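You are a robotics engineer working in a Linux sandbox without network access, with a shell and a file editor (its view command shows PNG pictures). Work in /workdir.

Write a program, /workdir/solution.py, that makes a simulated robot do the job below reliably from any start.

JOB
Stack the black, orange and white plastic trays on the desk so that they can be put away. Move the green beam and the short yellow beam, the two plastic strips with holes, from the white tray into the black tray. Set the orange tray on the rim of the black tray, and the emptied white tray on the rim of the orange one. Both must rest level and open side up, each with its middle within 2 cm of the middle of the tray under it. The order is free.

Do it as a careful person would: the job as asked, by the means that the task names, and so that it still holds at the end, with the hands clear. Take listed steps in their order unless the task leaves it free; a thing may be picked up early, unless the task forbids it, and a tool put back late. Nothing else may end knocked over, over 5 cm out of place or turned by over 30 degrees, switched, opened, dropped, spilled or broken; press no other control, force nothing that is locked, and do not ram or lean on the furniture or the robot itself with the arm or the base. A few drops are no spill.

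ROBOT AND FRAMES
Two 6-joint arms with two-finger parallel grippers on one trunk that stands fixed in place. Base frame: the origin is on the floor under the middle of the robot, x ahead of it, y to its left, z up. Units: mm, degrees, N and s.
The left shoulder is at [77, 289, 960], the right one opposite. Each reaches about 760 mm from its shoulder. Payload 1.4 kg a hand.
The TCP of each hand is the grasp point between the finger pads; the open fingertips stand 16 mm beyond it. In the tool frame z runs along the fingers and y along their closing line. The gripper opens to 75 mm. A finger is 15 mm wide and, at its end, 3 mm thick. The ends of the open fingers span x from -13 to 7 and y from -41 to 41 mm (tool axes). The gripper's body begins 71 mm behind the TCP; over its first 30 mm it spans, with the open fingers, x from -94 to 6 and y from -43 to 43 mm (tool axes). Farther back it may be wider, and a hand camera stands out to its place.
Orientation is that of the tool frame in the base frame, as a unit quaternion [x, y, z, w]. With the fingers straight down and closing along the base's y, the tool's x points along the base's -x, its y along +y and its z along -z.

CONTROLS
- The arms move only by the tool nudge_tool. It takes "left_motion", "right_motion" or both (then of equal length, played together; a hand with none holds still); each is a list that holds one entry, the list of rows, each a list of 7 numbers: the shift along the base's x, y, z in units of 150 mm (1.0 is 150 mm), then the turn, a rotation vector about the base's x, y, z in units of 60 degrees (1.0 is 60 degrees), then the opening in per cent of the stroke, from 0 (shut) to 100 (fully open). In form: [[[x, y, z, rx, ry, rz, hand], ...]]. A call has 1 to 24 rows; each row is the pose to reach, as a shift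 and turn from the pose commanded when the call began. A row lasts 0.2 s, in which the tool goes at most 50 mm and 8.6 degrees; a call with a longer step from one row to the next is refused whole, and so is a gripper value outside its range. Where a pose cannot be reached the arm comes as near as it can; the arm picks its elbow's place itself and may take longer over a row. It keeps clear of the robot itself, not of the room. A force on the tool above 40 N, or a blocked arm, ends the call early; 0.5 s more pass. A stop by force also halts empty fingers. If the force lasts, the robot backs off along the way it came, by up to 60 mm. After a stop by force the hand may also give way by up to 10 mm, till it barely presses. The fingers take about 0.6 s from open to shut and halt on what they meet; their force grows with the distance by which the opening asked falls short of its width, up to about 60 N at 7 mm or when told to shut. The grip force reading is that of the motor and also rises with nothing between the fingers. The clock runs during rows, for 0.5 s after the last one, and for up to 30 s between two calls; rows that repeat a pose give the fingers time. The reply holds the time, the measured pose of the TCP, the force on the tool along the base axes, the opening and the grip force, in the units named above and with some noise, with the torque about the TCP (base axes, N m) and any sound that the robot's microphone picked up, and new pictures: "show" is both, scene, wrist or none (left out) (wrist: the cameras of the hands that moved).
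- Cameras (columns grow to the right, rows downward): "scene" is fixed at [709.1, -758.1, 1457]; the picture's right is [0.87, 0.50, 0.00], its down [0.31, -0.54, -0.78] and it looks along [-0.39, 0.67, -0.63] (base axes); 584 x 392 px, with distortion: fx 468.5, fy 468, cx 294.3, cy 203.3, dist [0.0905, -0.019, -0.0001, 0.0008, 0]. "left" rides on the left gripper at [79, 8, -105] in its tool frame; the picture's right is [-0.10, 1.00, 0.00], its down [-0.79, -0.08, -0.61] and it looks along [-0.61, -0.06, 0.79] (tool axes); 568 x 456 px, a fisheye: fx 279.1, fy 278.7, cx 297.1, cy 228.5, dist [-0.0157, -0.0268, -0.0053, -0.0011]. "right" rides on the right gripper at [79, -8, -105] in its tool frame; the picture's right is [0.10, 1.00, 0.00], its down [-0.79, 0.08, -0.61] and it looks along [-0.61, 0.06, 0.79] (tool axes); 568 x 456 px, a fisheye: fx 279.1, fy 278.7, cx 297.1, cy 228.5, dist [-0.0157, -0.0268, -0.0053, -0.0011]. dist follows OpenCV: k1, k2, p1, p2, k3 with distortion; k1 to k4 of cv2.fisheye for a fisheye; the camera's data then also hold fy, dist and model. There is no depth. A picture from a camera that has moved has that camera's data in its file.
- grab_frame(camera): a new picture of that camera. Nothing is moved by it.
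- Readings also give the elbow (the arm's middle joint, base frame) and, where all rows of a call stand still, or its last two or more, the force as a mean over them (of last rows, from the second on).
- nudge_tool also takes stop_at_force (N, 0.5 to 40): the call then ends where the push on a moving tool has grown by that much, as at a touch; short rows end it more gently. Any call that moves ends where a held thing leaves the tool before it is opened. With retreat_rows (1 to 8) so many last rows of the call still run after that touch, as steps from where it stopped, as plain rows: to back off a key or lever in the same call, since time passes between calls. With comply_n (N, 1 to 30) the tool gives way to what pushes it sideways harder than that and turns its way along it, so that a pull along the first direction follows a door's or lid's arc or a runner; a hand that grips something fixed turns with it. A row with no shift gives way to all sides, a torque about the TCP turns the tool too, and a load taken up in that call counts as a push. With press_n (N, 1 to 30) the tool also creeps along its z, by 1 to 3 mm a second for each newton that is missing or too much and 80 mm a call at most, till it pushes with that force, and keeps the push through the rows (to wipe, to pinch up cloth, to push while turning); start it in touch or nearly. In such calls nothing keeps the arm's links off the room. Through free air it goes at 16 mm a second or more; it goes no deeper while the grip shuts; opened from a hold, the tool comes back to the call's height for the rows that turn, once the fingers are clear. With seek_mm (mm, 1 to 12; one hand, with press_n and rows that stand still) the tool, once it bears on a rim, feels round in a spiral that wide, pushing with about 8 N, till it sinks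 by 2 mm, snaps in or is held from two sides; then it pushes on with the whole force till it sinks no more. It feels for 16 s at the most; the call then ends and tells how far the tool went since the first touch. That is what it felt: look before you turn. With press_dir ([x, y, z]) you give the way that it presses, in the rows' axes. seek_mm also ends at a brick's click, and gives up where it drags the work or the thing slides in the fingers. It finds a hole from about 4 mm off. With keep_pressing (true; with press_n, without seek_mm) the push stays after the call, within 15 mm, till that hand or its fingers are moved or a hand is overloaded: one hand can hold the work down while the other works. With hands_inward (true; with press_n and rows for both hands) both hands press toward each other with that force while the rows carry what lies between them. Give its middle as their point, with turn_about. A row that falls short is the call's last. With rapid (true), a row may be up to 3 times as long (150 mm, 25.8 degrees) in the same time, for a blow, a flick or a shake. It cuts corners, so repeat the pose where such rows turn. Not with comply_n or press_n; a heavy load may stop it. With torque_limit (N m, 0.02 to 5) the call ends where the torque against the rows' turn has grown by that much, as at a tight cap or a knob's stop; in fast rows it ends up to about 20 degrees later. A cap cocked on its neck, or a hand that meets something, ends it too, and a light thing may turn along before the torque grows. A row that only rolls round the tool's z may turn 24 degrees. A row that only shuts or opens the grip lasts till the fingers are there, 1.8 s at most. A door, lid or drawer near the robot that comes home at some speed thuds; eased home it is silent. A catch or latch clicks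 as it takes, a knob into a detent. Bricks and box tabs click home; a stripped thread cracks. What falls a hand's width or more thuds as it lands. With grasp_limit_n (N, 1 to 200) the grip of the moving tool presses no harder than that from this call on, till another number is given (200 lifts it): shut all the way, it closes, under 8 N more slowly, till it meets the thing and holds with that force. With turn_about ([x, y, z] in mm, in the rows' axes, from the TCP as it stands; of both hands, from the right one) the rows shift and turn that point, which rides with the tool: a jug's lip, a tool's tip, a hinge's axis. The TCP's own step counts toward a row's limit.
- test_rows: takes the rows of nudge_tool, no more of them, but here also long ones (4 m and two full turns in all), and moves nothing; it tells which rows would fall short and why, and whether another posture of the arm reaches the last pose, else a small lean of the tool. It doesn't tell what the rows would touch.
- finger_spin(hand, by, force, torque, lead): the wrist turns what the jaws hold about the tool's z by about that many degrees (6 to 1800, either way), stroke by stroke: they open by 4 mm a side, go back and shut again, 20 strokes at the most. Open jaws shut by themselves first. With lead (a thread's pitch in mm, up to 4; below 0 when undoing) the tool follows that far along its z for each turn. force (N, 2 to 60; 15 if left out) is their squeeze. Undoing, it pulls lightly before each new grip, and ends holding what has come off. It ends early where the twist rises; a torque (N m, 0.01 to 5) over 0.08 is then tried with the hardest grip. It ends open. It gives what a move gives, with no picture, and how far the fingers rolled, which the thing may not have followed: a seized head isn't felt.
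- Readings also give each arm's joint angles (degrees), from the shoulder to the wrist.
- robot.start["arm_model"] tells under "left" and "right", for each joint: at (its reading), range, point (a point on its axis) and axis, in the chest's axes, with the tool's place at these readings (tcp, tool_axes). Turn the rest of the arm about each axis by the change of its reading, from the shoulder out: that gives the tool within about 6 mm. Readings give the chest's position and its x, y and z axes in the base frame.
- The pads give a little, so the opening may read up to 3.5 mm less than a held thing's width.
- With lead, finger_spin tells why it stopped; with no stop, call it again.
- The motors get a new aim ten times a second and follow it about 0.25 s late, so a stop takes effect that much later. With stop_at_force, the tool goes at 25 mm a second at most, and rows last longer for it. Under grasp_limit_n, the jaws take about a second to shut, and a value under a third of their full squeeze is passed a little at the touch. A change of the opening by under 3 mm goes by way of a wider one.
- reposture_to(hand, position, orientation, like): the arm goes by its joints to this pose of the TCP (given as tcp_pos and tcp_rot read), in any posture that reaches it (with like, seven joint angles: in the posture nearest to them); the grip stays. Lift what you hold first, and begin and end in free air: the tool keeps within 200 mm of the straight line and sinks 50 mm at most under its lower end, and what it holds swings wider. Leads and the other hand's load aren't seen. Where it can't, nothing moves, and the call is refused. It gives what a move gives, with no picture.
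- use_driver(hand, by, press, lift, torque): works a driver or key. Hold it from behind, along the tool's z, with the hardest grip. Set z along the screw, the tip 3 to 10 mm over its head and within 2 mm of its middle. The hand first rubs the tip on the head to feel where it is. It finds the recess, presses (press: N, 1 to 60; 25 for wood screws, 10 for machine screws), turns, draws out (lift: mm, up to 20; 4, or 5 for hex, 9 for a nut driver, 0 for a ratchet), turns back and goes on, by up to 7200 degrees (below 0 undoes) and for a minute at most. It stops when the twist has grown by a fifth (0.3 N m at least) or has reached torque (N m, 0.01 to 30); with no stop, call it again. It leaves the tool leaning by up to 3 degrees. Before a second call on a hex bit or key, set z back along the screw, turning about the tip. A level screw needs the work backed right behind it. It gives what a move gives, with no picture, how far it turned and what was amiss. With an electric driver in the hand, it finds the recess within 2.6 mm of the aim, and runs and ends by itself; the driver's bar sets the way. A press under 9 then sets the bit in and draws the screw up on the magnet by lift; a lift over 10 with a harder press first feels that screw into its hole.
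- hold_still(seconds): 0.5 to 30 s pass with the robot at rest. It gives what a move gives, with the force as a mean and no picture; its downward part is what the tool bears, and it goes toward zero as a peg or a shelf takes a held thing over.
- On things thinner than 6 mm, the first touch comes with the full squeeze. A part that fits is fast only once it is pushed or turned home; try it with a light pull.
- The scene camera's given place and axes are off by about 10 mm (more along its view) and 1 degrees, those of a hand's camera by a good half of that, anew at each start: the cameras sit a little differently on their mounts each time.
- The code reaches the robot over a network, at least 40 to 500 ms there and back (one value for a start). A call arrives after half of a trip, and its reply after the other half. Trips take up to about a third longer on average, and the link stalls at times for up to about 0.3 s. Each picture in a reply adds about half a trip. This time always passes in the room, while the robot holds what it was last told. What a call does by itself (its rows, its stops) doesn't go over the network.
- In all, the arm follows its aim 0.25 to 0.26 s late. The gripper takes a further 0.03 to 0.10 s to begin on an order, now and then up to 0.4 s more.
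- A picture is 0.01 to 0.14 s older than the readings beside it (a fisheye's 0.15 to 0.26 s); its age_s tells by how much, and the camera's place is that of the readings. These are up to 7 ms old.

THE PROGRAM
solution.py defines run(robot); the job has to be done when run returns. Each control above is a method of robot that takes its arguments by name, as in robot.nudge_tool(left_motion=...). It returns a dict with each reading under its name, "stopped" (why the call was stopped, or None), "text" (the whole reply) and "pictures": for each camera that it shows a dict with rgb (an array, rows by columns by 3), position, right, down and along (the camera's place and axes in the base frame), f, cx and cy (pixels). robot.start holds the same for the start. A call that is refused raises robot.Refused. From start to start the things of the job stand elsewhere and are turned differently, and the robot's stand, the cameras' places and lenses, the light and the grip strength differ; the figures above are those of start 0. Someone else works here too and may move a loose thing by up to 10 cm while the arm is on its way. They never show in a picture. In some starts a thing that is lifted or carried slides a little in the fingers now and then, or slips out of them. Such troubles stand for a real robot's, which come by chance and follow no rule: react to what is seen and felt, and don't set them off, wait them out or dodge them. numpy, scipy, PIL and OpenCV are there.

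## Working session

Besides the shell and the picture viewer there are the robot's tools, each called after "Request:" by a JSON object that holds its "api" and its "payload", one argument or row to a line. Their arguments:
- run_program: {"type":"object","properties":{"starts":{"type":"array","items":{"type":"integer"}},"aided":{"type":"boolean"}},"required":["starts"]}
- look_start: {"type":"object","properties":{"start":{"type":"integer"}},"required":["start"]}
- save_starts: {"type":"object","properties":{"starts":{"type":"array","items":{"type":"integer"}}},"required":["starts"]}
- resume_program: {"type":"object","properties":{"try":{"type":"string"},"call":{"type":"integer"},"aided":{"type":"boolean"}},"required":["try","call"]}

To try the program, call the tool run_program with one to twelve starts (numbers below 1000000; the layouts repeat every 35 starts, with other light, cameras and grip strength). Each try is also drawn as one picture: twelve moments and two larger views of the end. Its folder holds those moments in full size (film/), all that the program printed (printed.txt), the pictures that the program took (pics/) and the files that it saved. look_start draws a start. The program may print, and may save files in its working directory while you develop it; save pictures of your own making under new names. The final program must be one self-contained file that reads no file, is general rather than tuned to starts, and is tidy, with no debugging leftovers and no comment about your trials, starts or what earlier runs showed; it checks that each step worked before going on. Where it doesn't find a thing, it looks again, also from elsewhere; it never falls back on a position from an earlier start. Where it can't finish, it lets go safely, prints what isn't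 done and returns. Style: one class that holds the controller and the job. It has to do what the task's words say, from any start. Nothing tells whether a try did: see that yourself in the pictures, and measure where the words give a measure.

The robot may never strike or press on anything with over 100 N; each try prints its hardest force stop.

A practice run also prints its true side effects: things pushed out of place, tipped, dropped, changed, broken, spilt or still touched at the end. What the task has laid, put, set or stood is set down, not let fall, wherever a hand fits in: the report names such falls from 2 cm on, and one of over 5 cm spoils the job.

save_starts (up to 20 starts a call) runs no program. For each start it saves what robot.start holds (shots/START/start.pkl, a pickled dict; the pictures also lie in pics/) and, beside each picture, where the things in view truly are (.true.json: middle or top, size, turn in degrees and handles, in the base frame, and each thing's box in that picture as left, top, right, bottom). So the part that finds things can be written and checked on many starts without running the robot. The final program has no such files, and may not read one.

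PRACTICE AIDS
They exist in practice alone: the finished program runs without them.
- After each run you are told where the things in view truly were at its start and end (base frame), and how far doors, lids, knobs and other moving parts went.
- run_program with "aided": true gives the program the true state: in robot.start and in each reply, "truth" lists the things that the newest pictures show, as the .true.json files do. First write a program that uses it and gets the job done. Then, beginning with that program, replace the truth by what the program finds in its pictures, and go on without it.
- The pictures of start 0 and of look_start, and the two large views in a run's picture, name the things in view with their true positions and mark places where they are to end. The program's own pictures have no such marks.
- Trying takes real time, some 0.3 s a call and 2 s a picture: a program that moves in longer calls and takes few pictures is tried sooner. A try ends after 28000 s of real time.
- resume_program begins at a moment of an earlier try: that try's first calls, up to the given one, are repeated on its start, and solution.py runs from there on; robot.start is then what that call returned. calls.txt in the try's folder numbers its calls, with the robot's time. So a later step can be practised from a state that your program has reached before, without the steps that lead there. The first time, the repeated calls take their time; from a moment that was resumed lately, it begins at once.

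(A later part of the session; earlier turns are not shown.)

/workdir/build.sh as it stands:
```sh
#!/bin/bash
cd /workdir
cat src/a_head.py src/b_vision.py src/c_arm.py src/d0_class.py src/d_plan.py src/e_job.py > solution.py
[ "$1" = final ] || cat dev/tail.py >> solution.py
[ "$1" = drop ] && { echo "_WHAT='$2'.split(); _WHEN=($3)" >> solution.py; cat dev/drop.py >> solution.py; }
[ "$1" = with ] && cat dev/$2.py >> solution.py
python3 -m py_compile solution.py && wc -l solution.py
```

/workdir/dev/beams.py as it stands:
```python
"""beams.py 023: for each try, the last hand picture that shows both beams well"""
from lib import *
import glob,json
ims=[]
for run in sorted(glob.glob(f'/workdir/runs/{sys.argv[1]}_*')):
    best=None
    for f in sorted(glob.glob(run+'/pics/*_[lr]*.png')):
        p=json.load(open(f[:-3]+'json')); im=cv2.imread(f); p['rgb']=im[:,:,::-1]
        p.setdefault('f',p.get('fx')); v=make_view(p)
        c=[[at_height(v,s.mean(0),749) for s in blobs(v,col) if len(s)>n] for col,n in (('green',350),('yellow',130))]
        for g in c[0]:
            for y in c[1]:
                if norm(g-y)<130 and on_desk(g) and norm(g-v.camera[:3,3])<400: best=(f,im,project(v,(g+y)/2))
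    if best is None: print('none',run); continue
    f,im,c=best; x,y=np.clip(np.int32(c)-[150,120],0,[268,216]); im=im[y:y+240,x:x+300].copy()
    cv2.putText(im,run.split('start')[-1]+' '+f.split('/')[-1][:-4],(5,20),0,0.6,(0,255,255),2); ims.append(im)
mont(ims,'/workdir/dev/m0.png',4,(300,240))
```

```bash
cd /workdir && ./build.sh
```

```text
1492 solution.py
```

Request:
{"api": "run_program", "payload": {
  "starts": [66,57,58,37,39,43,44,46,49,50,62,55],
  "aided": false
}}

```text
start 66: the program ran to its end; ended at 183 s after 76 calls; force stops 0; side effects: none; picture: runs/025_start66/film.png
truly, at the start (base frame, mm): eleven-hole beam middle [600.0, -230.0, 749.0], turned -90.0 degrees; lost parts tray top [647.0, 39.0, 743.0], turned -83.0 degrees; five-hole beam middle [555.0, -230.0, 749.0], turned -90.0 degrees; axles tray middle [535.0, 255.0, 760.0], turned -90.0 degrees; lost parts tray middle [647.0, 39.0, 760.0], turned -83.0 degrees; long beams tray middle [580.0, -230.0, 760.0], turned -90.0 degrees; main keyboard first control key middle [487.0, -519.0, 757.0], slid to -0.0 (shut 0.0, open 4.0); main keyboard first system key middle [493.0, -542.0, 757.0], slid to -0.0 (shut 0.0, open 4.0); main keyboard first shift key middle [508.0, -523.0, 757.0], slid to -0.0 (shut 0.0, open 4.0); main keyboard first alt key middle [500.0, -565.0, 757.0], slid to -0.0 (shut 0.0, open 4.0); main keyboard caps lock key middle [525.0, -514.0, 757.0], slid to -0.0 (shut 0.0, open 4.0); main keyboard letter z key middle [516.0, -553.0, 757.0], slid to -0.0 (shut 0.0, open 4.0); main keyboard letter x key middle [521.0, -571.0, 757.0], slid to -0.0 (shut 0.0, open 4.0); main keyboard letter a key middle [532.0, -539.0, 757.0], slid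 to -0.0 (shut 0.0, open 4.0); main keyboard tab key middle [542.0, -506.0, 757.0], slid to -0.0 (shut 0.0, open 4.0); main keyboard letter s key middle [537.0, -557.0, 757.0], slid to -0.0 (shut 0.0, open 4.0)
truly, at the end (base frame, mm): lost parts tray top [647.0, 39.0, 743.0], turned -83.0 degrees; axles tray middle [649.0, 37.0, 800.0], turned -158.0 degrees; lost parts tray middle [647.0, 39.0, 760.0], turned -83.0 degrees; long beams tray middle [650.0, 39.0, 840.0], turned -88.0 degrees; main keyboard first control key middle [487.0, -519.0, 757.0], slid to -0.0 (shut 0.0, open 4.0); main keyboard first shift key middle [508.0, -523.0, 757.0], slid to -0.0 (shut 0.0, open 4.0); main keyboard first system key middle [493.0, -542.0, 757.0], slid to -0.0 (shut 0.0, open 4.0); main keyboard caps lock key middle [525.0, -514.0, 757.0], slid to -0.0 (shut 0.0, open 4.0); main keyboard tab key middle [542.0, -506.0, 757.0], slid to -0.0 (shut 0.0, open 4.0); main keyboard grave key middle [559.0, -496.0, 757.0], slid to -0.0 (shut 0.0, open 4.0); main keyboard first alt key middle [500.0, -565.0, 757.0], slid to -0.0 (shut 0.0, open 4.0); main keyboard letter z key middle [516.0, -553.0, 757.0], slid to -0.0 (shut 0.0, open 4.0); main keyboard letter a key middle [532.0, -539.0, 757.0], slid to -0.0 (shut 0.0, open 4.0); main keyboard letter q key middle [549.0, -529.0, 757.0], slid to -0.0 (shut 0.0, open 4.0); main keyboard digit one key middle [564.0, -514.0, 757.0], slid to -0.0 (shut 0.0, open 4.0); main keyboard escape key middle [585.0, -489.0, 757.0], slid to -0.0 (shut 0.0, open 4.0)
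truly, parts that move: main keyboard first control key slides from 0 (shut) to 4 (open) mm: -0 at the start, -0 to -0 on the way, -0 at the end; main keyboard first system key slides from 0 (shut) to 4 (open) mm: -0 at the start, -0 to -0 on the way, -0 at the end; main keyboard first shift key slides from 0 (shut) to 4 (open) mm: -0 at the start, -0 to -0 on the way, -0 at the end; main keyboard first alt key slides from 0 (shut) to 4 (open) mm: -0 at the start, -0 to -0 on the way, -0 at the end; main keyboard caps lock key slides from 0 (shut) to 4 (open) mm: -0 at the start, -0 to -0 on the way, -0 at the end; main keyboard letter z key slides from 0 (shut) to 4 (open) mm: -0 at the start, -0 to -0 on the way, -0 at the end; main keyboard letter x key slides from 0 (shut) to 4 (open) mm: -0 at the start, -0 to -0 on the way, -0 at the end; main keyboard letter a key slides from 0 (shut) to 4 (open) mm: -0 at the start, -0 to -0 on the way, -0 at the end
done [76]

start 57: the program ran to its end; ended at 227 s after 80 calls; force stops 0; side effects: none; picture: runs/025_start57/film.png
truly, at the start (base frame, mm): eleven-hole beam middle [600.0, -230.0, 749.0], turned -90.0 degrees; lost parts tray top [639.0, 7.0, 743.0], turned 77.0 degrees; five-hole beam middle [555.0, -230.0, 749.0], turned -90.0 degrees; axles tray middle [513.0, 294.0, 760.0], turned -90.0 degrees; lost parts tray middle [639.0, 7.0, 760.0], turned 77.0 degrees; long beams tray middle [580.0, -230.0, 760.0], turned -90.0 degrees; main keyboard first control key middle [487.0, -519.0, 757.0], slid to -0.0 (shut 0.0, open 4.0); main keyboard first system key middle [493.0, -542.0, 757.0], slid to -0.0 (shut 0.0, open 4.0); main keyboard first shift key middle [508.0, -523.0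, 757.0], slid to -0.0 (shut 0.0, open 4.0); main keyboard first alt key middle [500.0, -565.0, 757.0], slid to -0.0 (shut 0.0, open 4.0); main keyboard caps lock key middle [525.0, -513.0, 757.0], slid to -0.0 (shut 0.0, open 4.0); main keyboard letter z key middle [516.0, -553.0, 757.0], slid to -0.0 (shut 0.0, open 4.0); main keyboard letter a key middle [532.0, -539.0, 757.0], slid to -0.0 (shut 0.0, open 4.0); main keyboard letter x key middle [522.0, -571.0, 757.0], slid to -0.0 (shut 0.0, open 4.0); main keyboard tab key middle [542.0, -506.0, 757.0], slid to -0.0 (shut 0.0, open 4.0); main keyboard letter s key middle [537.0, -557.0, 757.0], slid to -0.0 (shut 0.0, open 4.0)
truly, at the end (base frame, mm): eleven-hole beam middle [629.0, -21.0, 749.0], turned -145.0 degrees; lost parts tray top [639.0, 7.0, 743.0], turned 77.0 degrees; five-hole beam middle [630.0, 18.0, 749.0], turned -152.0 degrees; axles tray middle [640.0, 5.0, 800.0], turned -45.0 degrees; lost parts tray middle [639.0, 7.0, 760.0], turned 77.0 degrees; long beams tray middle [641.0, 7.0, 840.0], turned -127.0 degrees; main keyboard first control key middle [487.0, -519.0, 757.0], slid to -0.0 (shut 0.0, open 4.0); main keyboard first shift key middle [508.0, -523.0, 757.0], slid to -0.0 (shut 0.0, open 4.0); main keyboard first system key middle [493.0, -542.0, 757.0], slid to -0.0 (shut 0.0, open 4.0); main keyboard caps lock key middle [525.0, -513.0, 757.0], slid to -0.0 (shut 0.0, open 4.0); main keyboard tab key middle [542.0, -506.0, 757.0], slid to -0.0 (shut 0.0, open 4.0); main keyboard first alt key middle [500.0, -565.0, 757.0], slid to -0.0 (shut 0.0, open 4.0); main keyboard letter z key middle [516.0, -553.0, 757.0], slid to -0.0 (shut 0.0, open 4.0); main keyboard letter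 a key middle [532.0, -539.0, 757.0], slid to -0.0 (shut 0.0, open 4.0); main keyboard letter q key middle [549.0, -529.0, 757.0], slid to -0.0 (shut 0.0, open 4.0); main keyboard letter x key middle [522.0, -571.0, 757.0], slid to -0.0 (shut 0.0, open 4.0)
truly, parts that move: main keyboard first control key slides from 0 (shut) to 4 (open) mm: -0 at the start, -0 to -0 on the way, -0 at the end; main keyboard first system key slides from 0 (shut) to 4 (open) mm: -0 at the start, -0 to -0 on the way, -0 at the end; main keyboard first shift key slides from 0 (shut) to 4 (open) mm: -0 at the start, -0 to -0 on the way, -0 at the end; main keyboard first alt key slides from 0 (shut) to 4 (open) mm: -0 at the start, -0 to -0 on the way, -0 at the end; main keyboard caps lock key slides from 0 (shut) to 4 (open) mm: -0 at the start, -0 to -0 on the way, -0 at the end; main keyboard letter z key slides from 0 (shut) to 4 (open) mm: -0 at the start, -0 to -0 on the way, -0 at the end; main keyboard letter a key slides from 0 (shut) to 4 (open) mm: -0 at the start, -0 to -0 on the way, -0 at the end; main keyboard letter x key slides from 0 (shut) to 4 (open) mm: -0 at the start, -0 to -0 on the way, -0 at the end
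done [80]

start 58: the program ran to its end; ended at 195 s after 80 calls; force stops 0; side effects: none; picture: runs/025_start58/film.png
truly, at the start (base frame, mm): eleven-hole beam middle [550.0, -180.0, 749.0], turned -90.0 degrees; lost parts tray top [563.0, 110.0, 743.0], turned -105.0 degrees; five-hole beam middle [505.0, -180.0, 749.0], turned -90.0 degrees; axles tray middle [585.0, 329.0, 760.0], turned -90.0 degrees; lost parts tray middle [563.0, 110.0, 760.0], turned -105.0 degrees; long beams tray middle [530.0, -180.0, 760.0], turned -90.0 degrees; main keyboard first control key middle [437.0, -469.0, 757.0], slid to -0.0 (shut 0.0, open 4.0); main keyboard first system key middle [443.0, -492.0, 757.0], slid to -0.0 (shut 0.0, open 4.0); main keyboard first shift key middle [458.0, -473.0, 757.0], slid to -0.0 (shut 0.0, open 4.0); main keyboard first alt key middle [450.0, -515.0, 757.0], slid to -0.0 (shut 0.0, open 4.0); main keyboard letter z key middle [466.0, -503.0, 757.0], slid to -0.0 (shut 0.0, open 4.0); main keyboard caps lock key middle [475.0, -463.0, 757.0], slid to -0.0 (shut 0.0, open 4.0); main keyboard letter x key middle [471.0, -521.0, 757.0], slid to -0.0 (shut 0.0, open 4.0); main keyboard letter a key middle [482.0, -489.0, 757.0], slid to -0.0 (shut 0.0, open 4.0); main keyboard tab key middle [492.0, -456.0, 757.0], slid to -0.0 (shut 0.0, open 4.0); main keyboard letter s key middle [487.0, -507.0, 757.0], slid to -0.0 (shut 0.0, open 4.0)
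truly, at the end (base frame, mm): eleven-hole beam middle [549.0, 77.0, 749.0], turned -151.0 degrees; lost parts tray top [563.0, 110.0, 743.0], turned -105.0 degrees; five-hole beam middle [552.0, 121.0, 749.0], turned -153.0 degrees; axles tray middle [562.0, 110.0, 800.0], turned -40.0 degrees; lost parts tray middle [563.0, 110.0, 760.0], turned -105.0 degrees; long beams tray middle [563.0, 113.0, 840.0], turned -122.0 degrees; main keyboard first control key middle [437.0, -469.0, 757.0], slid to -0.0 (shut 0.0, open 4.0); main keyboard first shift key middle [458.0, -473.0, 757.0], slid to -0.0 (shut 0.0, open 4.0); main keyboard first system key middle [443.0, -492.0, 757.0], slid to -0.0 (shut 0.0, open 4.0); main keyboard caps lock key middle [475.0, -463.0, 757.0], slid to -0.0 (shut 0.0, open 4.0); main keyboard tab key middle [492.0, -456.0, 757.0], slid to -0.0 (shut 0.0, open 4.0); main keyboard grave key middle [509.0, -446.0, 757.0], slid to -0.0 (shut 0.0, open 4.0); main keyboard first alt key middle [450.0, -515.0, 757.0], slid to -0.0 (shut 0.0, open 4.0); main keyboard letter z key middle [466.0, -503.0, 757.0], slid to -0.0 (shut 0.0, open 4.0); main keyboard letter a key middle [482.0, -489.0, 757.0], slid to -0.0 (shut 0.0, open 4.0); main keyboard letter q key middle [499.0, -479.0, 757.0], slid to -0.0 (shut 0.0, open 4.0)
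truly, parts that move: main keyboard first control key slides from 0 (shut) to 4 (open) mm: -0 at the start, -0 to -0 on the way, -0 at the end; main keyboard first system key slides from 0 (shut) to 4 (open) mm: -0 at the start, -0 to -0 on the way, -0 at the end; main keyboard first shift key slides from 0 (shut) to 4 (open) mm: -0 at the start, -0 to -0 on the way, -0 at the end; main keyboard first alt key slides from 0 (shut) to 4 (open) mm: -0 at the start, -0 to -0 on the way, -0 at the end; main keyboard letter z key slides from 0 (shut) to 4 (open) mm: -0 at the start, -0 to -0 on the way, -0 at the end; main keyboard caps lock key slides from 0 (shut) to 4 (open) mm: -0 at the start, -0 to -0 on the way, -0 at the end; main keyboard letter x key slides from 0 (shut) to 4 (open) mm: -0 at the start, -0 to -0 on the way, -0 at the end; main keyboard letter a key slides from 0 (shut) to 4 (open) mm: -0 at the start, -0 to -0 on the way, -0 at the end
done [80]

start 37: the program ran to its end; ended at 207 s after 88 calls; force stops 0; side effects: none; picture: runs/025_start37/film.png
truly, at the start (base frame, mm): eleven-hole beam middle [550.0, -230.0, 749.0], turned -90.0 degrees; lost parts tray top [549.0, 40.0, 743.0], turned -4.0 degrees; five-hole beam middle [505.0, -230.0, 749.0], turned -90.0 degrees; axles tray middle [460.0, 228.0, 760.0], turned -90.0 degrees; lost parts tray middle [549.0, 40.0, 760.0], turned -4.0 degrees; long beams tray middle [530.0, -230.0, 760.0], turned -90.0 degrees; main keyboard first control key middle [437.0, -519.0, 757.0], slid to -0.0 (shut 0.0, open 4.0); main keyboard first system key middle [443.0, -542.0, 757.0], slid to -0.0 (shut 0.0, open 4.0); main keyboard first alt key middle [450.0, -565.0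, 757.0], slid to -0.0 (shut 0.0, open 4.0); main keyboard first shift key middle [458.0, -523.0, 757.0], slid to -0.0 (shut 0.0, open 4.0); main keyboard letter z key middle [466.0, -553.0, 757.0], slid to -0.0 (shut 0.0, open 4.0); main keyboard letter x key middle [471.0, -571.0, 757.0], slid to -0.0 (shut 0.0, open 4.0); main keyboard caps lock key middle [475.0, -513.0, 757.0], slid to -0.0 (shut 0.0, open 4.0); main keyboard letter a key middle [482.0, -539.0, 757.0], slid to -0.0 (shut 0.0, open 4.0); main keyboard letter c key middle [477.0, -590.0, 757.0], slid to -0.0 (shut 0.0, open 4.0); main keyboard letter s key middle [487.0, -557.0, 757.0], slid to -0.0 (shut 0.0, open 4.0)
truly, at the end (base frame, mm): lost parts tray top [549.0, 40.0, 743.0], turned -4.0 degrees; five-hole beam middle [504.0, 68.0, 749.0], turned -157.0 degrees; axles tray middle [547.0, 40.0, 800.0], turned -100.0 degrees; lost parts tray middle [549.0, 40.0, 760.0], turned -4.0 degrees; long beams tray middle [549.0, 38.0, 840.0], turned -9.0 degrees; main keyboard first control key middle [437.0, -519.0, 757.0], slid to -0.0 (shut 0.0, open 4.0); main keyboard first shift key middle [458.0, -523.0, 757.0], slid to -0.0 (shut 0.0, open 4.0); main keyboard caps lock key middle [475.0, -513.0, 757.0], slid to -0.0 (shut 0.0, open 4.0); main keyboard first system key middle [443.0, -542.0, 757.0], slid to -0.0 (shut 0.0, open 4.0); main keyboard tab key middle [492.0, -506.0, 757.0], slid to -0.0 (shut 0.0, open 4.0); main keyboard grave key middle [509.0, -496.0, 757.0], slid to -0.0 (shut 0.0, open 4.0); red ball middle [570.0, -418.0, 766.0], turned -90.0 degrees; main keyboard letter a key middle [482.0, -539.0, 757.0], slid to -0.0 (shut 0.0, open 4.0); main keyboard letter z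 key middle [466.0, -553.0, 757.0], slid to -0.0 (shut 0.0, open 4.0); main keyboard letter q key middle [499.0, -529.0, 757.0], slid to -0.0 (shut 0.0, open 4.0); main keyboard first alt key middle [450.0, -565.0, 757.0], slid to -0.0 (shut 0.0, open 4.0)
truly, parts that move: main keyboard first control key slides from 0 (shut) to 4 (open) mm: -0 at the start, -0 to -0 on the way, -0 at the end; main keyboard first system key slides from 0 (shut) to 4 (open) mm: -0 at the start, -0 to -0 on the way, -0 at the end; main keyboard first alt key slides from 0 (shut) to 4 (open) mm: -0 at the start, -0 to -0 on the way, -0 at the end; main keyboard first shift key slides from 0 (shut) to 4 (open) mm: -0 at the start, -0 to -0 on the way, -0 at the end; main keyboard letter z key slides from 0 (shut) to 4 (open) mm: -0 at the start, -0 to -0 on the way, -0 at the end; main keyboard letter x key slides from 0 (shut) to 4 (open) mm: -0 at the start, -0 to -0 on the way, -0 at the end; main keyboard caps lock key slides from 0 (shut) to 4 (open) mm: -0 at the start, -0 to -0 on the way, -0 at the end; main keyboard letter a key slides from 0 (shut) to 4 (open) mm: -0 at the start, -0 to -0 on the way, -0 at the end
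done [88]

start 39: the program ran to its end; ended at 252 s after 101 calls; force stops 0; side effects: none; picture: runs/025_start39/film.png
truly, at the start (base frame, mm): eleven-hole beam middle [550.0, -230.0, 749.0], turned -90.0 degrees; lost parts tray top [475.0, 22.0, 743.0], turned -84.0 degrees; five-hole beam middle [505.0, -230.0, 749.0], turned -90.0 degrees; axles tray middle [592.0, 348.0, 760.0], turned -90.0 degrees; lost parts tray middle [475.0, 22.0, 760.0], turned -84.0 degrees; long beams tray middle [530.0, -230.0, 760.0], turned -90.0 degrees; main keyboard first control key middle [437.0, -519.0, 757.0], slid to -0.0 (shut 0.0, open 4.0); main keyboard first system key middle [443.0, -542.0, 757.0], slid to -0.0 (shut 0.0, open 4.0); main keyboard first shift key middle [458.0, -523.0, 757.0], slid to -0.0 (shut 0.0, open 4.0); main keyboard first alt key middle [450.0, -565.0, 757.0], slid to -0.0 (shut 0.0, open 4.0); main keyboard caps lock key middle [475.0, -513.0, 757.0], slid to -0.0 (shut 0.0, open 4.0); main keyboard letter z key middle [466.0, -553.0, 757.0], slid to -0.0 (shut 0.0, open 4.0); main keyboard letter a key middle [482.0, -539.0, 757.0], slid to -0.0 (shut 0.0, open 4.0); main keyboard tab key middle [492.0, -506.0, 757.0], slid to -0.0 (shut 0.0, open 4.0); main keyboard letter x key middle [471.0, -571.0, 757.0], slid to -0.0 (shut 0.0, open 4.0); main keyboard letter s key middle [487.0, -557.0, 757.0], slid to -0.0 (shut 0.0, open 4.0)
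truly, at the end (base frame, mm): eleven-hole beam middle [457.0, 4.0, 749.0], turned -83.0 degrees; axles tray middle [476.0, 22.0, 800.0], turned -140.0 degrees; lost parts tray middle [475.0, 22.0, 760.0], turned -83.0 degrees; long beams tray middle [476.0, 24.0, 840.0], turned -68.0 degrees; main keyboard first control key middle [437.0, -519.0, 757.0], slid to -0.0 (shut 0.0, open 4.0); main keyboard first shift key middle [458.0, -523.0, 757.0], slid to -0.0 (shut 0.0, open 4.0); main keyboard caps lock key middle [475.0, -513.0, 757.0], slid to -0.0 (shut 0.0, open 4.0); main keyboard first system key middle [443.0, -542.0, 757.0], slid to -0.0 (shut 0.0, open 4.0); main keyboard tab key middle [492.0, -506.0, 757.0], slid to -0.0 (shut 0.0, open 4.0); main keyboard grave key middle [509.0, -496.0, 757.0], slid to -0.0 (shut 0.0, open 4.0); red ball middle [570.0, -418.0, 766.0], turned -90.0 degrees; main keyboard letter a key middle [482.0, -539.0, 757.0], slid to -0.0 (shut 0.0, open 4.0); main keyboard letter z key middle [466.0, -553.0, 757.0], slid to -0.0 (shut 0.0, open 4.0); main keyboard letter q key middle [499.0, -529.0, 757.0], slid to -0.0 (shut 0.0, open 4.0); main keyboard first alt key middle [450.0, -565.0, 757.0], slid to -0.0 (shut 0.0, open 4.0); main keyboard digit one key middle [514.0, -514.0, 757.0], slid to -0.0 (shut 0.0, open 4.0)
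truly, parts that move: main keyboard first control key slides from 0 (shut) to 4 (open) mm: -0 at the start, -0 to -0 on the way, -0 at the end; main keyboard first system key slides from 0 (shut) to 4 (open) mm: -0 at the start, -0 to -0 on the way, -0 at the end; main keyboard first shift key slides from 0 (shut) to 4 (open) mm: -0 at the start, -0 to -0 on the way, -0 at the end; main keyboard first alt key slides from 0 (shut) to 4 (open) mm: -0 at the start, -0 to -0 on the way, -0 at the end; main keyboard caps lock key slides from 0 (shut) to 4 (open) mm: -0 at the start, -0 to -0 on the way, -0 at the end; main keyboard letter z key slides from 0 (shut) to 4 (open) mm: -0 at the start, -0 to -0 on the way, -0 at the end; main keyboard letter a key slides from 0 (shut) to 4 (open) mm: -0 at the start, -0 to -0 on the way, -0 at the end; main keyboard tab key slides from 0 (shut) to 4 (open) mm: -0 at the start, -0 to -0 on the way, -0 at the end
done [101]

start 43: the program ran to its end; ended at 187 s after 79 calls; force stops 0; side effects: none; picture: runs/025_start43/film.png
truly, at the start (base frame, mm): eleven-hole beam middle [550.0, -180.0, 749.0], turned -90.0 degrees; lost parts tray top [554.0, 44.0, 743.0], turned 142.0 degrees; five-hole beam middle [505.0, -180.0, 749.0], turned -90.0 degrees; axles tray middle [477.0, 269.0, 760.0], turned -90.0 degrees; lost parts tray middle [554.0, 44.0, 760.0], turned 142.0 degrees; long beams tray middle [530.0, -180.0, 760.0], turned -90.0 degrees; main keyboard first system key middle [443.0, -492.0, 757.0], slid to -0.0 (shut 0.0, open 4.0); main keyboard first alt key middle [450.0, -515.0, 757.0], slid to -0.0 (shut 0.0, open 4.0); main keyboard first control key middle [437.0, -469.0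, 757.0], slid to -0.0 (shut 0.0, open 4.0); main keyboard first shift key middle [458.0, -473.0, 757.0], slid to -0.0 (shut 0.0, open 4.0); main keyboard letter z key middle [466.0, -503.0, 757.0], slid to -0.0 (shut 0.0, open 4.0); main keyboard letter x key middle [471.0, -521.0, 757.0], slid to -0.0 (shut 0.0, open 4.0); main keyboard letter c key middle [477.0, -540.0, 757.0], slid to -0.0 (shut 0.0, open 4.0); main keyboard space key middle [469.0, -581.0, 757.0], slid to -0.0 (shut 0.0, open 4.0); main keyboard letter v key middle [482.0, -558.0, 757.0], slid to -0.0 (shut 0.0, open 4.0); main keyboard letter a key middle [482.0, -489.0, 757.0], slid to -0.0 (shut 0.0, open 4.0)
truly, at the end (base frame, mm): eleven-hole beam middle [524.0, 63.0, 749.0], turned -174.0 degrees; axles tray middle [554.0, 43.0, 800.0], turned -131.0 degrees; lost parts tray middle [554.0, 44.0, 760.0], turned 142.0 degrees; long beams tray middle [556.0, 45.0, 840.0], turned -88.0 degrees; main keyboard first control key middle [437.0, -469.0, 757.0], slid to -0.0 (shut 0.0, open 4.0); main keyboard first shift key middle [458.0, -473.0, 757.0], slid to -0.0 (shut 0.0, open 4.0); main keyboard first system key middle [443.0, -492.0, 757.0], slid to -0.0 (shut 0.0, open 4.0); main keyboard caps lock key middle [475.0, -463.0, 757.0], slid to -0.0 (shut 0.0, open 4.0); main keyboard tab key middle [492.0, -456.0, 757.0], slid to -0.0 (shut 0.0, open 4.0); main keyboard grave key middle [509.0, -446.0, 757.0], slid to -0.0 (shut 0.0, open 4.0); main keyboard first alt key middle [450.0, -515.0, 757.0], slid to -0.0 (shut 0.0, open 4.0); main keyboard letter z key middle [466.0, -503.0, 757.0], slid to -0.0 (shut 0.0, open 4.0); main keyboard letter a key middle [482.0, -489.0, 757.0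], slid to -0.0 (shut 0.0, open 4.0); main keyboard letter q key middle [499.0, -479.0, 757.0], slid to -0.0 (shut 0.0, open 4.0); main keyboard digit one key middle [514.0, -464.0, 757.0], slid to -0.0 (shut 0.0, open 4.0); main keyboard letter s key middle [487.0, -507.0, 757.0], slid to -0.0 (shut 0.0, open 4.0)
truly, parts that move: main keyboard first system key slides from 0 (shut) to 4 (open) mm: -0 at the start, -0 to -0 on the way, -0 at the end; main keyboard first alt key slides from 0 (shut) to 4 (open) mm: -0 at the start, -0 to -0 on the way, -0 at the end; main keyboard first control key slides from 0 (shut) to 4 (open) mm: -0 at the start, -0 to -0 on the way, -0 at the end; main keyboard first shift key slides from 0 (shut) to 4 (open) mm: -0 at the start, -0 to -0 on the way, -0 at the end; main keyboard letter z key slides from 0 (shut) to 4 (open) mm: -0 at the start, -0 to -0 on the way, -0 at the end; main keyboard letter x key slides from 0 (shut) to 4 (open) mm: -0 at the start, -0 to -0 on the way, -0 at the end; main keyboard letter c key slides from 0 (shut) to 4 (open) mm: -0 at the start, -0 to -0 on the way, -0 at the end; main keyboard space key slides from 0 (shut) to 4 (open) mm: -0 at the start, -0 to -0 on the way, -0 at the end
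done [79]

start 44: the program ran to its end; ended at 241 s after 94 calls; force stops 0; side effects: none; picture: runs/025_start44/film.png
truly, at the start (base frame, mm): eleven-hole beam middle [550.0, -280.0, 749.0], turned -90.0 degrees; lost parts tray top [505.0, -30.0, 743.0], turned -85.0 degrees; five-hole beam middle [505.0, -280.0, 749.0], turned -90.0 degrees; axles tray middle [501.0, 277.0, 760.0], turned -90.0 degrees; lost parts tray middle [505.0, -30.0, 760.0], turned -85.0 degrees; long beams tray middle [530.0, -280.0, 760.0], turned -90.0 degrees; main keyboard first control key middle [437.0, -569.0, 757.0], slid to -0.0 (shut 0.0, open 4.0); main keyboard first system key middle [443.0, -592.0, 757.0], slid to -0.0 (shut 0.0, open 4.0); main keyboard first shift key middle [458.0, -573.0, 757.0], slid to -0.0 (shut 0.0, open 4.0); main keyboard first alt key middle [450.0, -615.0, 757.0], slid to -0.0 (shut 0.0, open 4.0); main keyboard caps lock key middle [475.0, -563.0, 757.0], slid to -0.0 (shut 0.0, open 4.0); main keyboard letter z key middle [466.0, -603.0, 757.0], slid to -0.0 (shut 0.0, open 4.0); main keyboard tab key middle [492.0, -556.0, 757.0], slid to -0.0 (shut 0.0, open 4.0); main keyboard letter a key middle [482.0, -589.0, 757.0], slid to -0.0 (shut 0.0, open 4.0); main keyboard letter x key middle [471.0, -621.0, 757.0], slid to -0.0 (shut 0.0, open 4.0); main keyboard letter q key middle [499.0, -579.0, 757.0], slid to -0.0 (shut 0.0, open 4.0)
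truly, at the end (base frame, mm): eleven-hole beam middle [502.0, -62.0, 749.0], turned 131.0 degrees; five-hole beam middle [484.0, -87.0, 749.0], turned 123.0 degrees; axles tray middle [504.0, -34.0, 800.0], turned -144.0 degrees; lost parts tray middle [503.0, -33.0, 760.0], turned -86.0 degrees; long beams tray middle [504.0, -32.0, 840.0], turned -74.0 degrees; main keyboard first control key middle [437.0, -569.0, 757.0], slid to -0.0 (shut 0.0, open 4.0); main keyboard first shift key middle [458.0, -573.0, 757.0], slid to -0.0 (shut 0.0, open 4.0); main keyboard caps lock key middle [475.0, -563.0, 757.0], slid to -0.0 (shut 0.0, open 4.0); red ball middle [570.0, -468.0, 766.0], turned -90.0 degrees; main keyboard tab key middle [492.0, -556.0, 757.0], slid to -0.0 (shut 0.0, open 4.0); main keyboard grave key middle [509.0, -546.0, 757.0], slid to -0.0 (shut 0.0, open 4.0); main keyboard first system key middle [443.0, -592.0, 757.0], slid to -0.0 (shut 0.0, open 4.0); main keyboard escape key middle [535.0, -539.0, 757.0], slid to -0.0 (shut 0.0, open 4.0); main keyboard digit one key middle [514.0, -564.0, 757.0], slid to -0.0 (shut 0.0, open 4.0); main keyboard letter a key middle [482.0, -589.0, 757.0], slid to -0.0 (shut 0.0, open 4.0); main keyboard letter q key middle [499.0, -579.0, 757.0], slid to -0.0 (shut 0.0, open 4.0)
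truly, parts that move: main keyboard first control key slides from 0 (shut) to 4 (open) mm: -0 at the start, -0 to -0 on the way, -0 at the end; main keyboard first system key slides from 0 (shut) to 4 (open) mm: -0 at the start, -0 to -0 on the way, -0 at the end; main keyboard first shift key slides from 0 (shut) to 4 (open) mm: -0 at the start, -0 to -0 on the way, -0 at the end; main keyboard first alt key slides from 0 (shut) to 4 (open) mm: -0 at the start, -0 to -0 on the way, -0 at the end; main keyboard caps lock key slides from 0 (shut) to 4 (open) mm: -0 at the start, -0 to -0 on the way, -0 at the end; main keyboard letter z key slides from 0 (shut) to 4 (open) mm: -0 at the start, -0 to -0 on the way, -0 at the end; main keyboard tab key slides from 0 (shut) to 4 (open) mm: -0 at the start, -0 to -0 on the way, -0 at the end; main keyboard letter a key slides from 0 (shut) to 4 (open) mm: -0 at the start, -0 to -0 on the way, -0 at the end
done [94]

start 46: the program ran to its end; ended at 243 s after 101 calls; force stops 0; side effects: none; picture: runs/025_start46/film.png
truly, at the start (base frame, mm): eleven-hole beam middle [500.0, -230.0, 749.0], turned -90.0 degrees; lost parts tray top [456.0, 56.0, 743.0], turned -172.0 degrees; five-hole beam middle [455.0, -230.0, 749.0], turned -90.0 degrees; axles tray middle [535.0, 336.0, 760.0], turned -90.0 degrees; lost parts tray middle [456.0, 56.0, 760.0], turned -172.0 degrees; long beams tray middle [480.0, -230.0, 760.0], turned -90.0 degrees; main keyboard first control key middle [387.0, -519.0, 757.0], slid to -0.0 (shut 0.0, open 4.0); main keyboard first system key middle [393.0, -542.0, 757.0], slid to -0.0 (shut 0.0, open 4.0); main keyboard first shift key middle [408.0, -523.0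, 757.0], slid to -0.0 (shut 0.0, open 4.0); main keyboard first alt key middle [400.0, -565.0, 757.0], slid to -0.0 (shut 0.0, open 4.0); main keyboard letter z key middle [416.0, -553.0, 757.0], slid to -0.0 (shut 0.0, open 4.0); main keyboard caps lock key middle [425.0, -513.0, 757.0], slid to -0.0 (shut 0.0, open 4.0); main keyboard letter a key middle [432.0, -539.0, 757.0], slid to -0.0 (shut 0.0, open 4.0); main keyboard letter x key middle [421.0, -571.0, 757.0], slid to -0.0 (shut 0.0, open 4.0); main keyboard letter s key middle [437.0, -557.0, 757.0], slid to -0.0 (shut 0.0, open 4.0); main keyboard tab key middle [442.0, -506.0, 757.0], slid to -0.0 (shut 0.0, open 4.0)
truly, at the end (base frame, mm): eleven-hole beam middle [434.0, 44.0, 749.0], turned 149.0 degrees; five-hole beam middle [407.0, 23.0, 749.0], turned -24.0 degrees; axles tray middle [456.0, 55.0, 800.0], turned -82.0 degrees; lost parts tray middle [456.0, 56.0, 760.0], turned -172.0 degrees; long beams tray middle [455.0, 59.0, 840.0], turned -154.0 degrees; main keyboard first control key middle [387.0, -519.0, 757.0], slid to -0.0 (shut 0.0, open 4.0); main keyboard caps lock key middle [425.0, -513.0, 757.0], slid to -0.0 (shut 0.0, open 4.0); main keyboard first shift key middle [408.0, -523.0, 757.0], slid to -0.0 (shut 0.0, open 4.0); main keyboard tab key middle [442.0, -506.0, 757.0], slid to -0.0 (shut 0.0, open 4.0); red ball middle [520.0, -418.0, 766.0], turned -90.0 degrees; main keyboard grave key middle [459.0, -496.0, 757.0], slid to -0.0 (shut 0.0, open 4.0); main keyboard first system key middle [393.0, -542.0, 757.0], slid to -0.0 (shut 0.0, open 4.0); main keyboard escape key middle [485.0, -489.0, 757.0], slid to -0.0 (shut 0.0, open 4.0); main keyboard digit one key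 middle [464.0, -514.0, 757.0], slid to -0.0 (shut 0.0, open 4.0); main keyboard letter a key middle [432.0, -539.0, 757.0], slid to -0.0 (shut 0.0, open 4.0); main keyboard letter q key middle [449.0, -529.0, 757.0], slid to -0.0 (shut 0.0, open 4.0)
truly, parts that move: main keyboard first control key slides from 0 (shut) to 4 (open) mm: -0 at the start, -0 to -0 on the way, -0 at the end; main keyboard first system key slides from 0 (shut) to 4 (open) mm: -0 at the start, -0 to -0 on the way, -0 at the end; main keyboard first shift key slides from 0 (shut) to 4 (open) mm: -0 at the start, -0 to -0 on the way, -0 at the end; main keyboard first alt key slides from 0 (shut) to 4 (open) mm: -0 at the start, -0 to -0 on the way, -0 at the end; main keyboard letter z key slides from 0 (shut) to 4 (open) mm: -0 at the start, -0 to -0 on the way, -0 at the end; main keyboard caps lock key slides from 0 (shut) to 4 (open) mm: -0 at the start, -0 to -0 on the way, -0 at the end; main keyboard letter a key slides from 0 (shut) to 4 (open) mm: -0 at the start, -0 to -0 on the way, -0 at the end; main keyboard letter x key slides from 0 (shut) to 4 (open) mm: -0 at the start, -0 to -0 on the way, -0 at the end
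a thing has been moved [53]
done [101]

start 49: the program ran to its end; ended at 216 s after 91 calls; force stops 0; side effects: none; picture: runs/025_start49/film.png
truly, at the start (base frame, mm): eleven-hole beam middle [550.0, -180.0, 749.0], turned -90.0 degrees; lost parts tray top [505.0, 59.0, 743.0], turned -102.0 degrees; five-hole beam middle [505.0, -180.0, 749.0], turned -90.0 degrees; axles tray middle [473.0, 331.0, 760.0], turned -90.0 degrees; lost parts tray middle [505.0, 59.0, 760.0], turned -102.0 degrees; long beams tray middle [530.0, -180.0, 760.0], turned -90.0 degrees; main keyboard first control key middle [437.0, -469.0, 757.0], slid to -0.0 (shut 0.0, open 4.0); main keyboard first system key middle [443.0, -492.0, 757.0], slid to -0.0 (shut 0.0, open 4.0); main keyboard first shift key middle [458.0, -473.0, 757.0], slid to -0.0 (shut 0.0, open 4.0); main keyboard first alt key middle [450.0, -515.0, 757.0], slid to -0.0 (shut 0.0, open 4.0); main keyboard letter z key middle [466.0, -503.0, 757.0], slid to -0.0 (shut 0.0, open 4.0); main keyboard caps lock key middle [475.0, -463.0, 757.0], slid to -0.0 (shut 0.0, open 4.0); main keyboard letter x key middle [471.0, -521.0, 757.0], slid to -0.0 (shut 0.0, open 4.0); main keyboard letter a key middle [482.0, -489.0, 757.0], slid to -0.0 (shut 0.0, open 4.0); main keyboard tab key middle [492.0, -456.0, 757.0], slid to -0.0 (shut 0.0, open 4.0); main keyboard letter s key middle [487.0, -507.0, 757.0], slid to -0.0 (shut 0.0, open 4.0)
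truly, at the end (base frame, mm): eleven-hole beam middle [485.0, 39.0, 749.0], turned -128.0 degrees; lost parts tray top [505.0, 59.0, 743.0], turned -102.0 degrees; axles tray middle [505.0, 58.0, 800.0], turned -55.0 degrees; lost parts tray middle [505.0, 59.0, 760.0], turned -102.0 degrees; long beams tray middle [506.0, 60.0, 840.0], turned -124.0 degrees; main keyboard first control key middle [437.0, -469.0, 757.0], slid to -0.0 (shut 0.0, open 4.0); main keyboard first shift key middle [458.0, -473.0, 757.0], slid to -0.0 (shut 0.0, open 4.0); main keyboard first system key middle [443.0, -492.0, 757.0], slid to -0.0 (shut 0.0, open 4.0); main keyboard caps lock key middle [475.0, -463.0, 757.0], slid to -0.0 (shut 0.0, open 4.0); main keyboard tab key middle [492.0, -456.0, 757.0], slid to -0.0 (shut 0.0, open 4.0); main keyboard grave key middle [509.0, -446.0, 757.0], slid to -0.0 (shut 0.0, open 4.0); main keyboard first alt key middle [450.0, -515.0, 757.0], slid to -0.0 (shut 0.0, open 4.0); main keyboard letter z key middle [466.0, -503.0, 757.0], slid to -0.0 (shut 0.0, open 4.0); main keyboard letter a key middle [482.0, -489.0, 757.0], slid to -0.0 (shut 0.0, open 4.0); main keyboard letter q key middle [499.0, -479.0, 757.0], slid to -0.0 (shut 0.0, open 4.0); main keyboard digit one key middle [514.0, -464.0, 757.0], slid to -0.0 (shut 0.0, open 4.0)
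truly, parts that move: main keyboard first control key slides from 0 (shut) to 4 (open) mm: -0 at the start, -0 to -0 on the way, -0 at the end; main keyboard first system key slides from 0 (shut) to 4 (open) mm: -0 at the start, -0 to -0 on the way, -0 at the end; main keyboard first shift key slides from 0 (shut) to 4 (open) mm: -0 at the start, -0 to -0 on the way, -0 at the end; main keyboard first alt key slides from 0 (shut) to 4 (open) mm: -0 at the start, -0 to -0 on the way, -0 at the end; main keyboard letter z key slides from 0 (shut) to 4 (open) mm: -0 at the start, -0 to -0 on the way, -0 at the end; main keyboard caps lock key slides from 0 (shut) to 4 (open) mm: -0 at the start, -0 to -0 on the way, -0 at the end; main keyboard letter x key slides from 0 (shut) to 4 (open) mm: -0 at the start, -0 to -0 on the way, -0 at the end; main keyboard letter a key slides from 0 (shut) to 4 (open) mm: -0 at the start, -0 to -0 on the way, -0 at the end
done [91]

start 50: the program ran to its end; ended at 229 s after 92 calls; force stops 0; side effects: none; picture: runs/025_start50/film.png
truly, at the start (base frame, mm): eleven-hole beam middle [550.0, -230.0, 749.0], turned -90.0 degrees; lost parts tray top [504.0, 2.0, 743.0], turned -89.0 degrees; five-hole beam middle [505.0, -230.0, 749.0], turned -90.0 degrees; axles tray middle [539.0, 327.0, 760.0], turned -90.0 degrees; lost parts tray middle [504.0, 2.0, 760.0], turned -89.0 degrees; long beams tray middle [530.0, -230.0, 760.0], turned -90.0 degrees; main keyboard first control key middle [437.0, -519.0, 757.0], slid to -0.0 (shut 0.0, open 4.0); main keyboard first system key middle [443.0, -542.0, 757.0], slid to -0.0 (shut 0.0, open 4.0); main keyboard first alt key middle [450.0, -565.0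, 757.0], slid to -0.0 (shut 0.0, open 4.0); main keyboard first shift key middle [458.0, -523.0, 757.0], slid to -0.0 (shut 0.0, open 4.0); main keyboard letter z key middle [466.0, -553.0, 757.0], slid to -0.0 (shut 0.0, open 4.0); main keyboard caps lock key middle [475.0, -513.0, 757.0], slid to -0.0 (shut 0.0, open 4.0); main keyboard letter x key middle [471.0, -571.0, 757.0], slid to -0.0 (shut 0.0, open 4.0); main keyboard letter a key middle [482.0, -539.0, 757.0], slid to -0.0 (shut 0.0, open 4.0); main keyboard letter c key middle [477.0, -590.0, 757.0], slid to -0.0 (shut 0.0, open 4.0); main keyboard letter s key middle [487.0, -557.0, 757.0], slid to -0.0 (shut 0.0, open 4.0)
truly, at the end (base frame, mm): five-hole beam middle [477.0, -46.0, 749.0], turned -41.0 degrees; axles tray middle [505.0, 1.0, 800.0], turned -140.0 degrees; lost parts tray middle [504.0, 1.0, 760.0], turned -89.0 degrees; long beams tray middle [505.0, 2.0, 840.0], turned -71.0 degrees; main keyboard first control key middle [437.0, -519.0, 757.0], slid to -0.0 (shut 0.0, open 4.0); main keyboard first shift key middle [458.0, -523.0, 757.0], slid to -0.0 (shut 0.0, open 4.0); main keyboard caps lock key middle [475.0, -513.0, 757.0], slid to -0.0 (shut 0.0, open 4.0); main keyboard first system key middle [443.0, -542.0, 757.0], slid to -0.0 (shut 0.0, open 4.0); main keyboard tab key middle [492.0, -506.0, 757.0], slid to -0.0 (shut 0.0, open 4.0); red ball middle [570.0, -418.0, 766.0], turned -90.0 degrees; main keyboard letter a key middle [482.0, -539.0, 757.0], slid to -0.0 (shut 0.0, open 4.0); main keyboard letter z key middle [466.0, -553.0, 757.0], slid to -0.0 (shut 0.0, open 4.0); main keyboard letter q key middle [499.0, -529.0, 757.0], slid to -0.0 (shut 0.0, open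 4.0); main keyboard digit one key middle [514.0, -514.0, 757.0], slid to -0.0 (shut 0.0, open 4.0); main keyboard first alt key middle [450.0, -565.0, 757.0], slid to -0.0 (shut 0.0, open 4.0); main keyboard letter s key middle [487.0, -557.0, 757.0], slid to -0.0 (shut 0.0, open 4.0)
truly, parts that move: main keyboard first control key slides from 0 (shut) to 4 (open) mm: -0 at the start, -0 to -0 on the way, -0 at the end; main keyboard first system key slides from 0 (shut) to 4 (open) mm: -0 at the start, -0 to -0 on the way, -0 at the end; main keyboard first alt key slides from 0 (shut) to 4 (open) mm: -0 at the start, -0 to -0 on the way, -0 at the end; main keyboard first shift key slides from 0 (shut) to 4 (open) mm: -0 at the start, -0 to -0 on the way, -0 at the end; main keyboard letter z key slides from 0 (shut) to 4 (open) mm: -0 at the start, -0 to -0 on the way, -0 at the end; main keyboard caps lock key slides from 0 (shut) to 4 (open) mm: -0 at the start, -0 to -0 on the way, -0 at the end; main keyboard letter x key slides from 0 (shut) to 4 (open) mm: -0 at the start, -0 to -0 on the way, -0 at the end; main keyboard letter a key slides from 0 (shut) to 4 (open) mm: -0 at the start, -0 to -0 on the way, -0 at the end
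done [92]

start 62: the program ran to its end; ended at 211 s after 82 calls; force stops 0; side effects: none; picture: runs/025_start62/film.png
truly, at the start (base frame, mm): eleven-hole beam middle [550.0, -230.0, 749.0], turned -90.0 degrees; lost parts tray top [537.0, 81.0, 743.0], turned 87.0 degrees; five-hole beam middle [505.0, -230.0, 749.0], turned -90.0 degrees; axles tray middle [493.0, 301.0, 760.0], turned -90.0 degrees; lost parts tray middle [537.0, 81.0, 760.0], turned 87.0 degrees; long beams tray middle [530.0, -230.0, 760.0], turned -90.0 degrees; main keyboard first control key middle [437.0, -519.0, 757.0], slid to -0.0 (shut 0.0, open 4.0); main keyboard first system key middle [443.0, -542.0, 757.0], slid to -0.0 (shut 0.0, open 4.0); main keyboard first shift key middle [458.0, -523.0, 757.0], slid to -0.0 (shut 0.0, open 4.0); main keyboard first alt key middle [450.0, -565.0, 757.0], slid to -0.0 (shut 0.0, open 4.0); main keyboard caps lock key middle [475.0, -513.0, 757.0], slid to -0.0 (shut 0.0, open 4.0); main keyboard letter z key middle [466.0, -553.0, 757.0], slid to -0.0 (shut 0.0, open 4.0); main keyboard letter a key middle [482.0, -539.0, 757.0], slid to -0.0 (shut 0.0, open 4.0); main keyboard tab key middle [492.0, -506.0, 757.0], slid to -0.0 (shut 0.0, open 4.0); main keyboard letter x key middle [471.0, -571.0, 757.0], slid to -0.0 (shut 0.0, open 4.0); main keyboard letter s key middle [487.0, -557.0, 757.0], slid to -0.0 (shut 0.0, open 4.0)
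truly, at the end (base frame, mm): axles tray middle [534.0, 81.0, 800.0], turned -152.0 degrees; lost parts tray middle [537.0, 81.0, 760.0], turned 87.0 degrees; long beams tray middle [535.0, 83.0, 840.0], turned -91.0 degrees; main keyboard first control key middle [437.0, -519.0, 757.0], slid to -0.0 (shut 0.0, open 4.0); main keyboard first shift key middle [458.0, -523.0, 757.0], slid to -0.0 (shut 0.0, open 4.0); main keyboard caps lock key middle [475.0, -513.0, 757.0], slid to -0.0 (shut 0.0, open 4.0); main keyboard first system key middle [443.0, -542.0, 757.0], slid to -0.0 (shut 0.0, open 4.0); main keyboard tab key middle [492.0, -506.0, 757.0], slid to -0.0 (shut 0.0, open 4.0); main keyboard grave key middle [509.0, -496.0, 757.0], slid to -0.0 (shut 0.0, open 4.0); red ball middle [570.0, -418.0, 766.0], turned -90.0 degrees; main keyboard letter a key middle [482.0, -539.0, 757.0], slid to -0.0 (shut 0.0, open 4.0); main keyboard letter z key middle [466.0, -553.0, 757.0], slid to -0.0 (shut 0.0, open 4.0); main keyboard letter q key middle [499.0, -529.0, 757.0], slid to -0.0 (shut 0.0, open 4.0); main keyboard escape key middle [535.0, -489.0, 757.0], slid to -0.0 (shut 0.0, open 4.0); main keyboard digit one key middle [514.0, -514.0, 757.0], slid to -0.0 (shut 0.0, open 4.0); main keyboard first alt key middle [450.0, -565.0, 757.0], slid to -0.0 (shut 0.0, open 4.0)
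truly, parts that move: main keyboard first control key slides from 0 (shut) to 4 (open) mm: -0 at the start, -0 to -0 on the way, -0 at the end; main keyboard first system key slides from 0 (shut) to 4 (open) mm: -0 at the start, -0 to -0 on the way, -0 at the end; main keyboard first shift key slides from 0 (shut) to 4 (open) mm: -0 at the start, -0 to -0 on the way, -0 at the end; main keyboard first alt key slides from 0 (shut) to 4 (open) mm: -0 at the start, -0 to -0 on the way, -0 at the end; main keyboard caps lock key slides from 0 (shut) to 4 (open) mm: -0 at the start, -0 to -0 on the way, -0 at the end; main keyboard letter z key slides from 0 (shut) to 4 (open) mm: -0 at the start, -0 to -0 on the way, -0 at the end; main keyboard letter a key slides from 0 (shut) to 4 (open) mm: -0 at the start, -0 to -0 on the way, -0 at the end; main keyboard tab key slides from 0 (shut) to 4 (open) mm: -0 at the start, -0 to -0 on the way, -0 at the end
done [82]

start 55: the program ran to its end; ended at 216 s after 97 calls; force stops 0; side effects: none; picture: runs/025_start55/film.png
truly, at the start (base frame, mm): eleven-hole beam middle [500.0, -230.0, 749.0], turned -90.0 degrees; lost parts tray top [467.0, -23.0, 743.0], turned 160.0 degrees; five-hole beam middle [455.0, -230.0, 749.0], turned -90.0 degrees; axles tray middle [493.0, 201.0, 760.0], turned -90.0 degrees; lost parts tray middle [467.0, -23.0, 760.0], turned 160.0 degrees; long beams tray middle [480.0, -230.0, 760.0], turned -90.0 degrees; red ball middle [520.0, -418.0, 766.0], turned -90.0 degrees; main keyboard first control key middle [387.0, -519.0, 757.0], slid to -0.0 (shut 0.0, open 4.0); main keyboard grave key middle [459.0, -496.0, 757.0], slid to -0.0 (shut 0.0, open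 4.0); main keyboard tab key middle [442.0, -506.0, 757.0], slid to -0.0 (shut 0.0, open 4.0); main keyboard caps lock key middle [425.0, -513.0, 757.0], slid to -0.0 (shut 0.0, open 4.0); main keyboard escape key middle [485.0, -489.0, 757.0], slid to -0.0 (shut 0.0, open 4.0); main keyboard first shift key middle [408.0, -523.0, 757.0], slid to -0.0 (shut 0.0, open 4.0); main keyboard digit one key middle [464.0, -514.0, 757.0], slid to -0.0 (shut 0.0, open 4.0); main keyboard first system key middle [393.0, -542.0, 757.0], slid to -0.0 (shut 0.0, open 4.0); main keyboard letter q key middle [449.0, -529.0, 757.0], slid to -0.0 (shut 0.0, open 4.0)
truly, at the end (base frame, mm): axles tray middle [470.0, -19.0, 800.0], turned -114.0 degrees; lost parts tray middle [469.0, -20.0, 760.0], turned 160.0 degrees; long beams tray middle [471.0, -18.0, 840.0], turned -37.0 degrees; main keyboard first control key middle [387.0, -519.0, 757.0], slid to -0.0 (shut 0.0, open 4.0); main keyboard caps lock key middle [425.0, -513.0, 757.0], slid to -0.0 (shut 0.0, open 4.0); main keyboard first shift key middle [408.0, -523.0, 757.0], slid to -0.0 (shut 0.0, open 4.0); main keyboard tab key middle [442.0, -506.0, 757.0], slid to -0.0 (shut 0.0, open 4.0); red ball middle [520.0, -418.0, 766.0], turned -90.0 degrees; main keyboard grave key middle [459.0, -496.0, 757.0], slid to -0.0 (shut 0.0, open 4.0); main keyboard first system key middle [393.0, -542.0, 757.0], slid to -0.0 (shut 0.0, open 4.0); main keyboard escape key middle [485.0, -489.0, 757.0], slid to -0.0 (shut 0.0, open 4.0); main keyboard digit one key middle [464.0, -514.0, 757.0], slid to -0.0 (shut 0.0, open 4.0); main keyboard letter a key middle [432.0, -539.0, 757.0], slid to -0.0 (shut 0.0, open 4.0); main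 keyboard letter q key middle [449.0, -529.0, 757.0], slid to -0.0 (shut 0.0, open 4.0); main keyboard letter z key middle [416.0, -553.0, 757.0], slid to -0.0 (shut 0.0, open 4.0); main keyboard first alt key middle [400.0, -565.0, 757.0], slid to -0.0 (shut 0.0, open 4.0)
truly, parts that move: main keyboard first control key slides from 0 (shut) to 4 (open) mm: -0 at the start, -0 to -0 on the way, -0 at the end; main keyboard grave key slides from 0 (shut) to 4 (open) mm: -0 at the start, -0 to -0 on the way, -0 at the end; main keyboard tab key slides from 0 (shut) to 4 (open) mm: -0 at the start, -0 to -0 on the way, -0 at the end; main keyboard caps lock key slides from 0 (shut) to 4 (open) mm: -0 at the start, -0 to -0 on the way, -0 at the end; main keyboard escape key slides from 0 (shut) to 4 (open) mm: -0 at the start, -0 to -0 on the way, -0 at the end; main keyboard first shift key slides from 0 (shut) to 4 (open) mm: -0 at the start, -0 to -0 on the way, -0 at the end; main keyboard digit one key slides from 0 (shut) to 4 (open) mm: -0 at the start, -0 to -0 on the way, -0 at the end; main keyboard first system key slides from 0 (shut) to 4 (open) mm: -0 at the start, -0 to -0 on the way, -0 at the end
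done [97]
```

```bash
cd /workdir/dev && python3 beams.py 025; python3 marg.py 025 | sed "s/_start/s/g"; grep -l "plan draw" ../runs/02[235]*/trace.txt
```

```text
('reg', 'black') 123 median 0.70 [(0.53, 0.66, '025s39', '44'), (0.54, 0.72, '025s39', '42')]
('reg', 'white') 93 median 0.72 [(0.51, 0.89, '025s62', '68'), (0.56, 0.77, '025s37', '72')]
('reg', 'orange') 49 median 0.67 [(0.59, 0.6, '025s46', '53'), (0.61, 0.81, '025s66', '39')]
('upper', 'orange') 51 median 0.64 [(0.57, 0.72, '025s49', '63'), (0.57, 0.73, '025s49', '61')]
('under', 'black') 51 median 0.54 [(0.44, 0.34, '025s55', '74'), (0.45, 0.34, '025s55', '69')]
('upper', 'white') 51 median 0.70 [(0.57, 0.73, '025s57', '71'), (0.6, 0.8, '025s50', '84')]
('under', 'orange') 51 median 0.54 [(0.47, 0.3, '025s62', '77'), (0.47, 0.31, '025s62', '81')]
('025s46', 'a thing has been moved')
```

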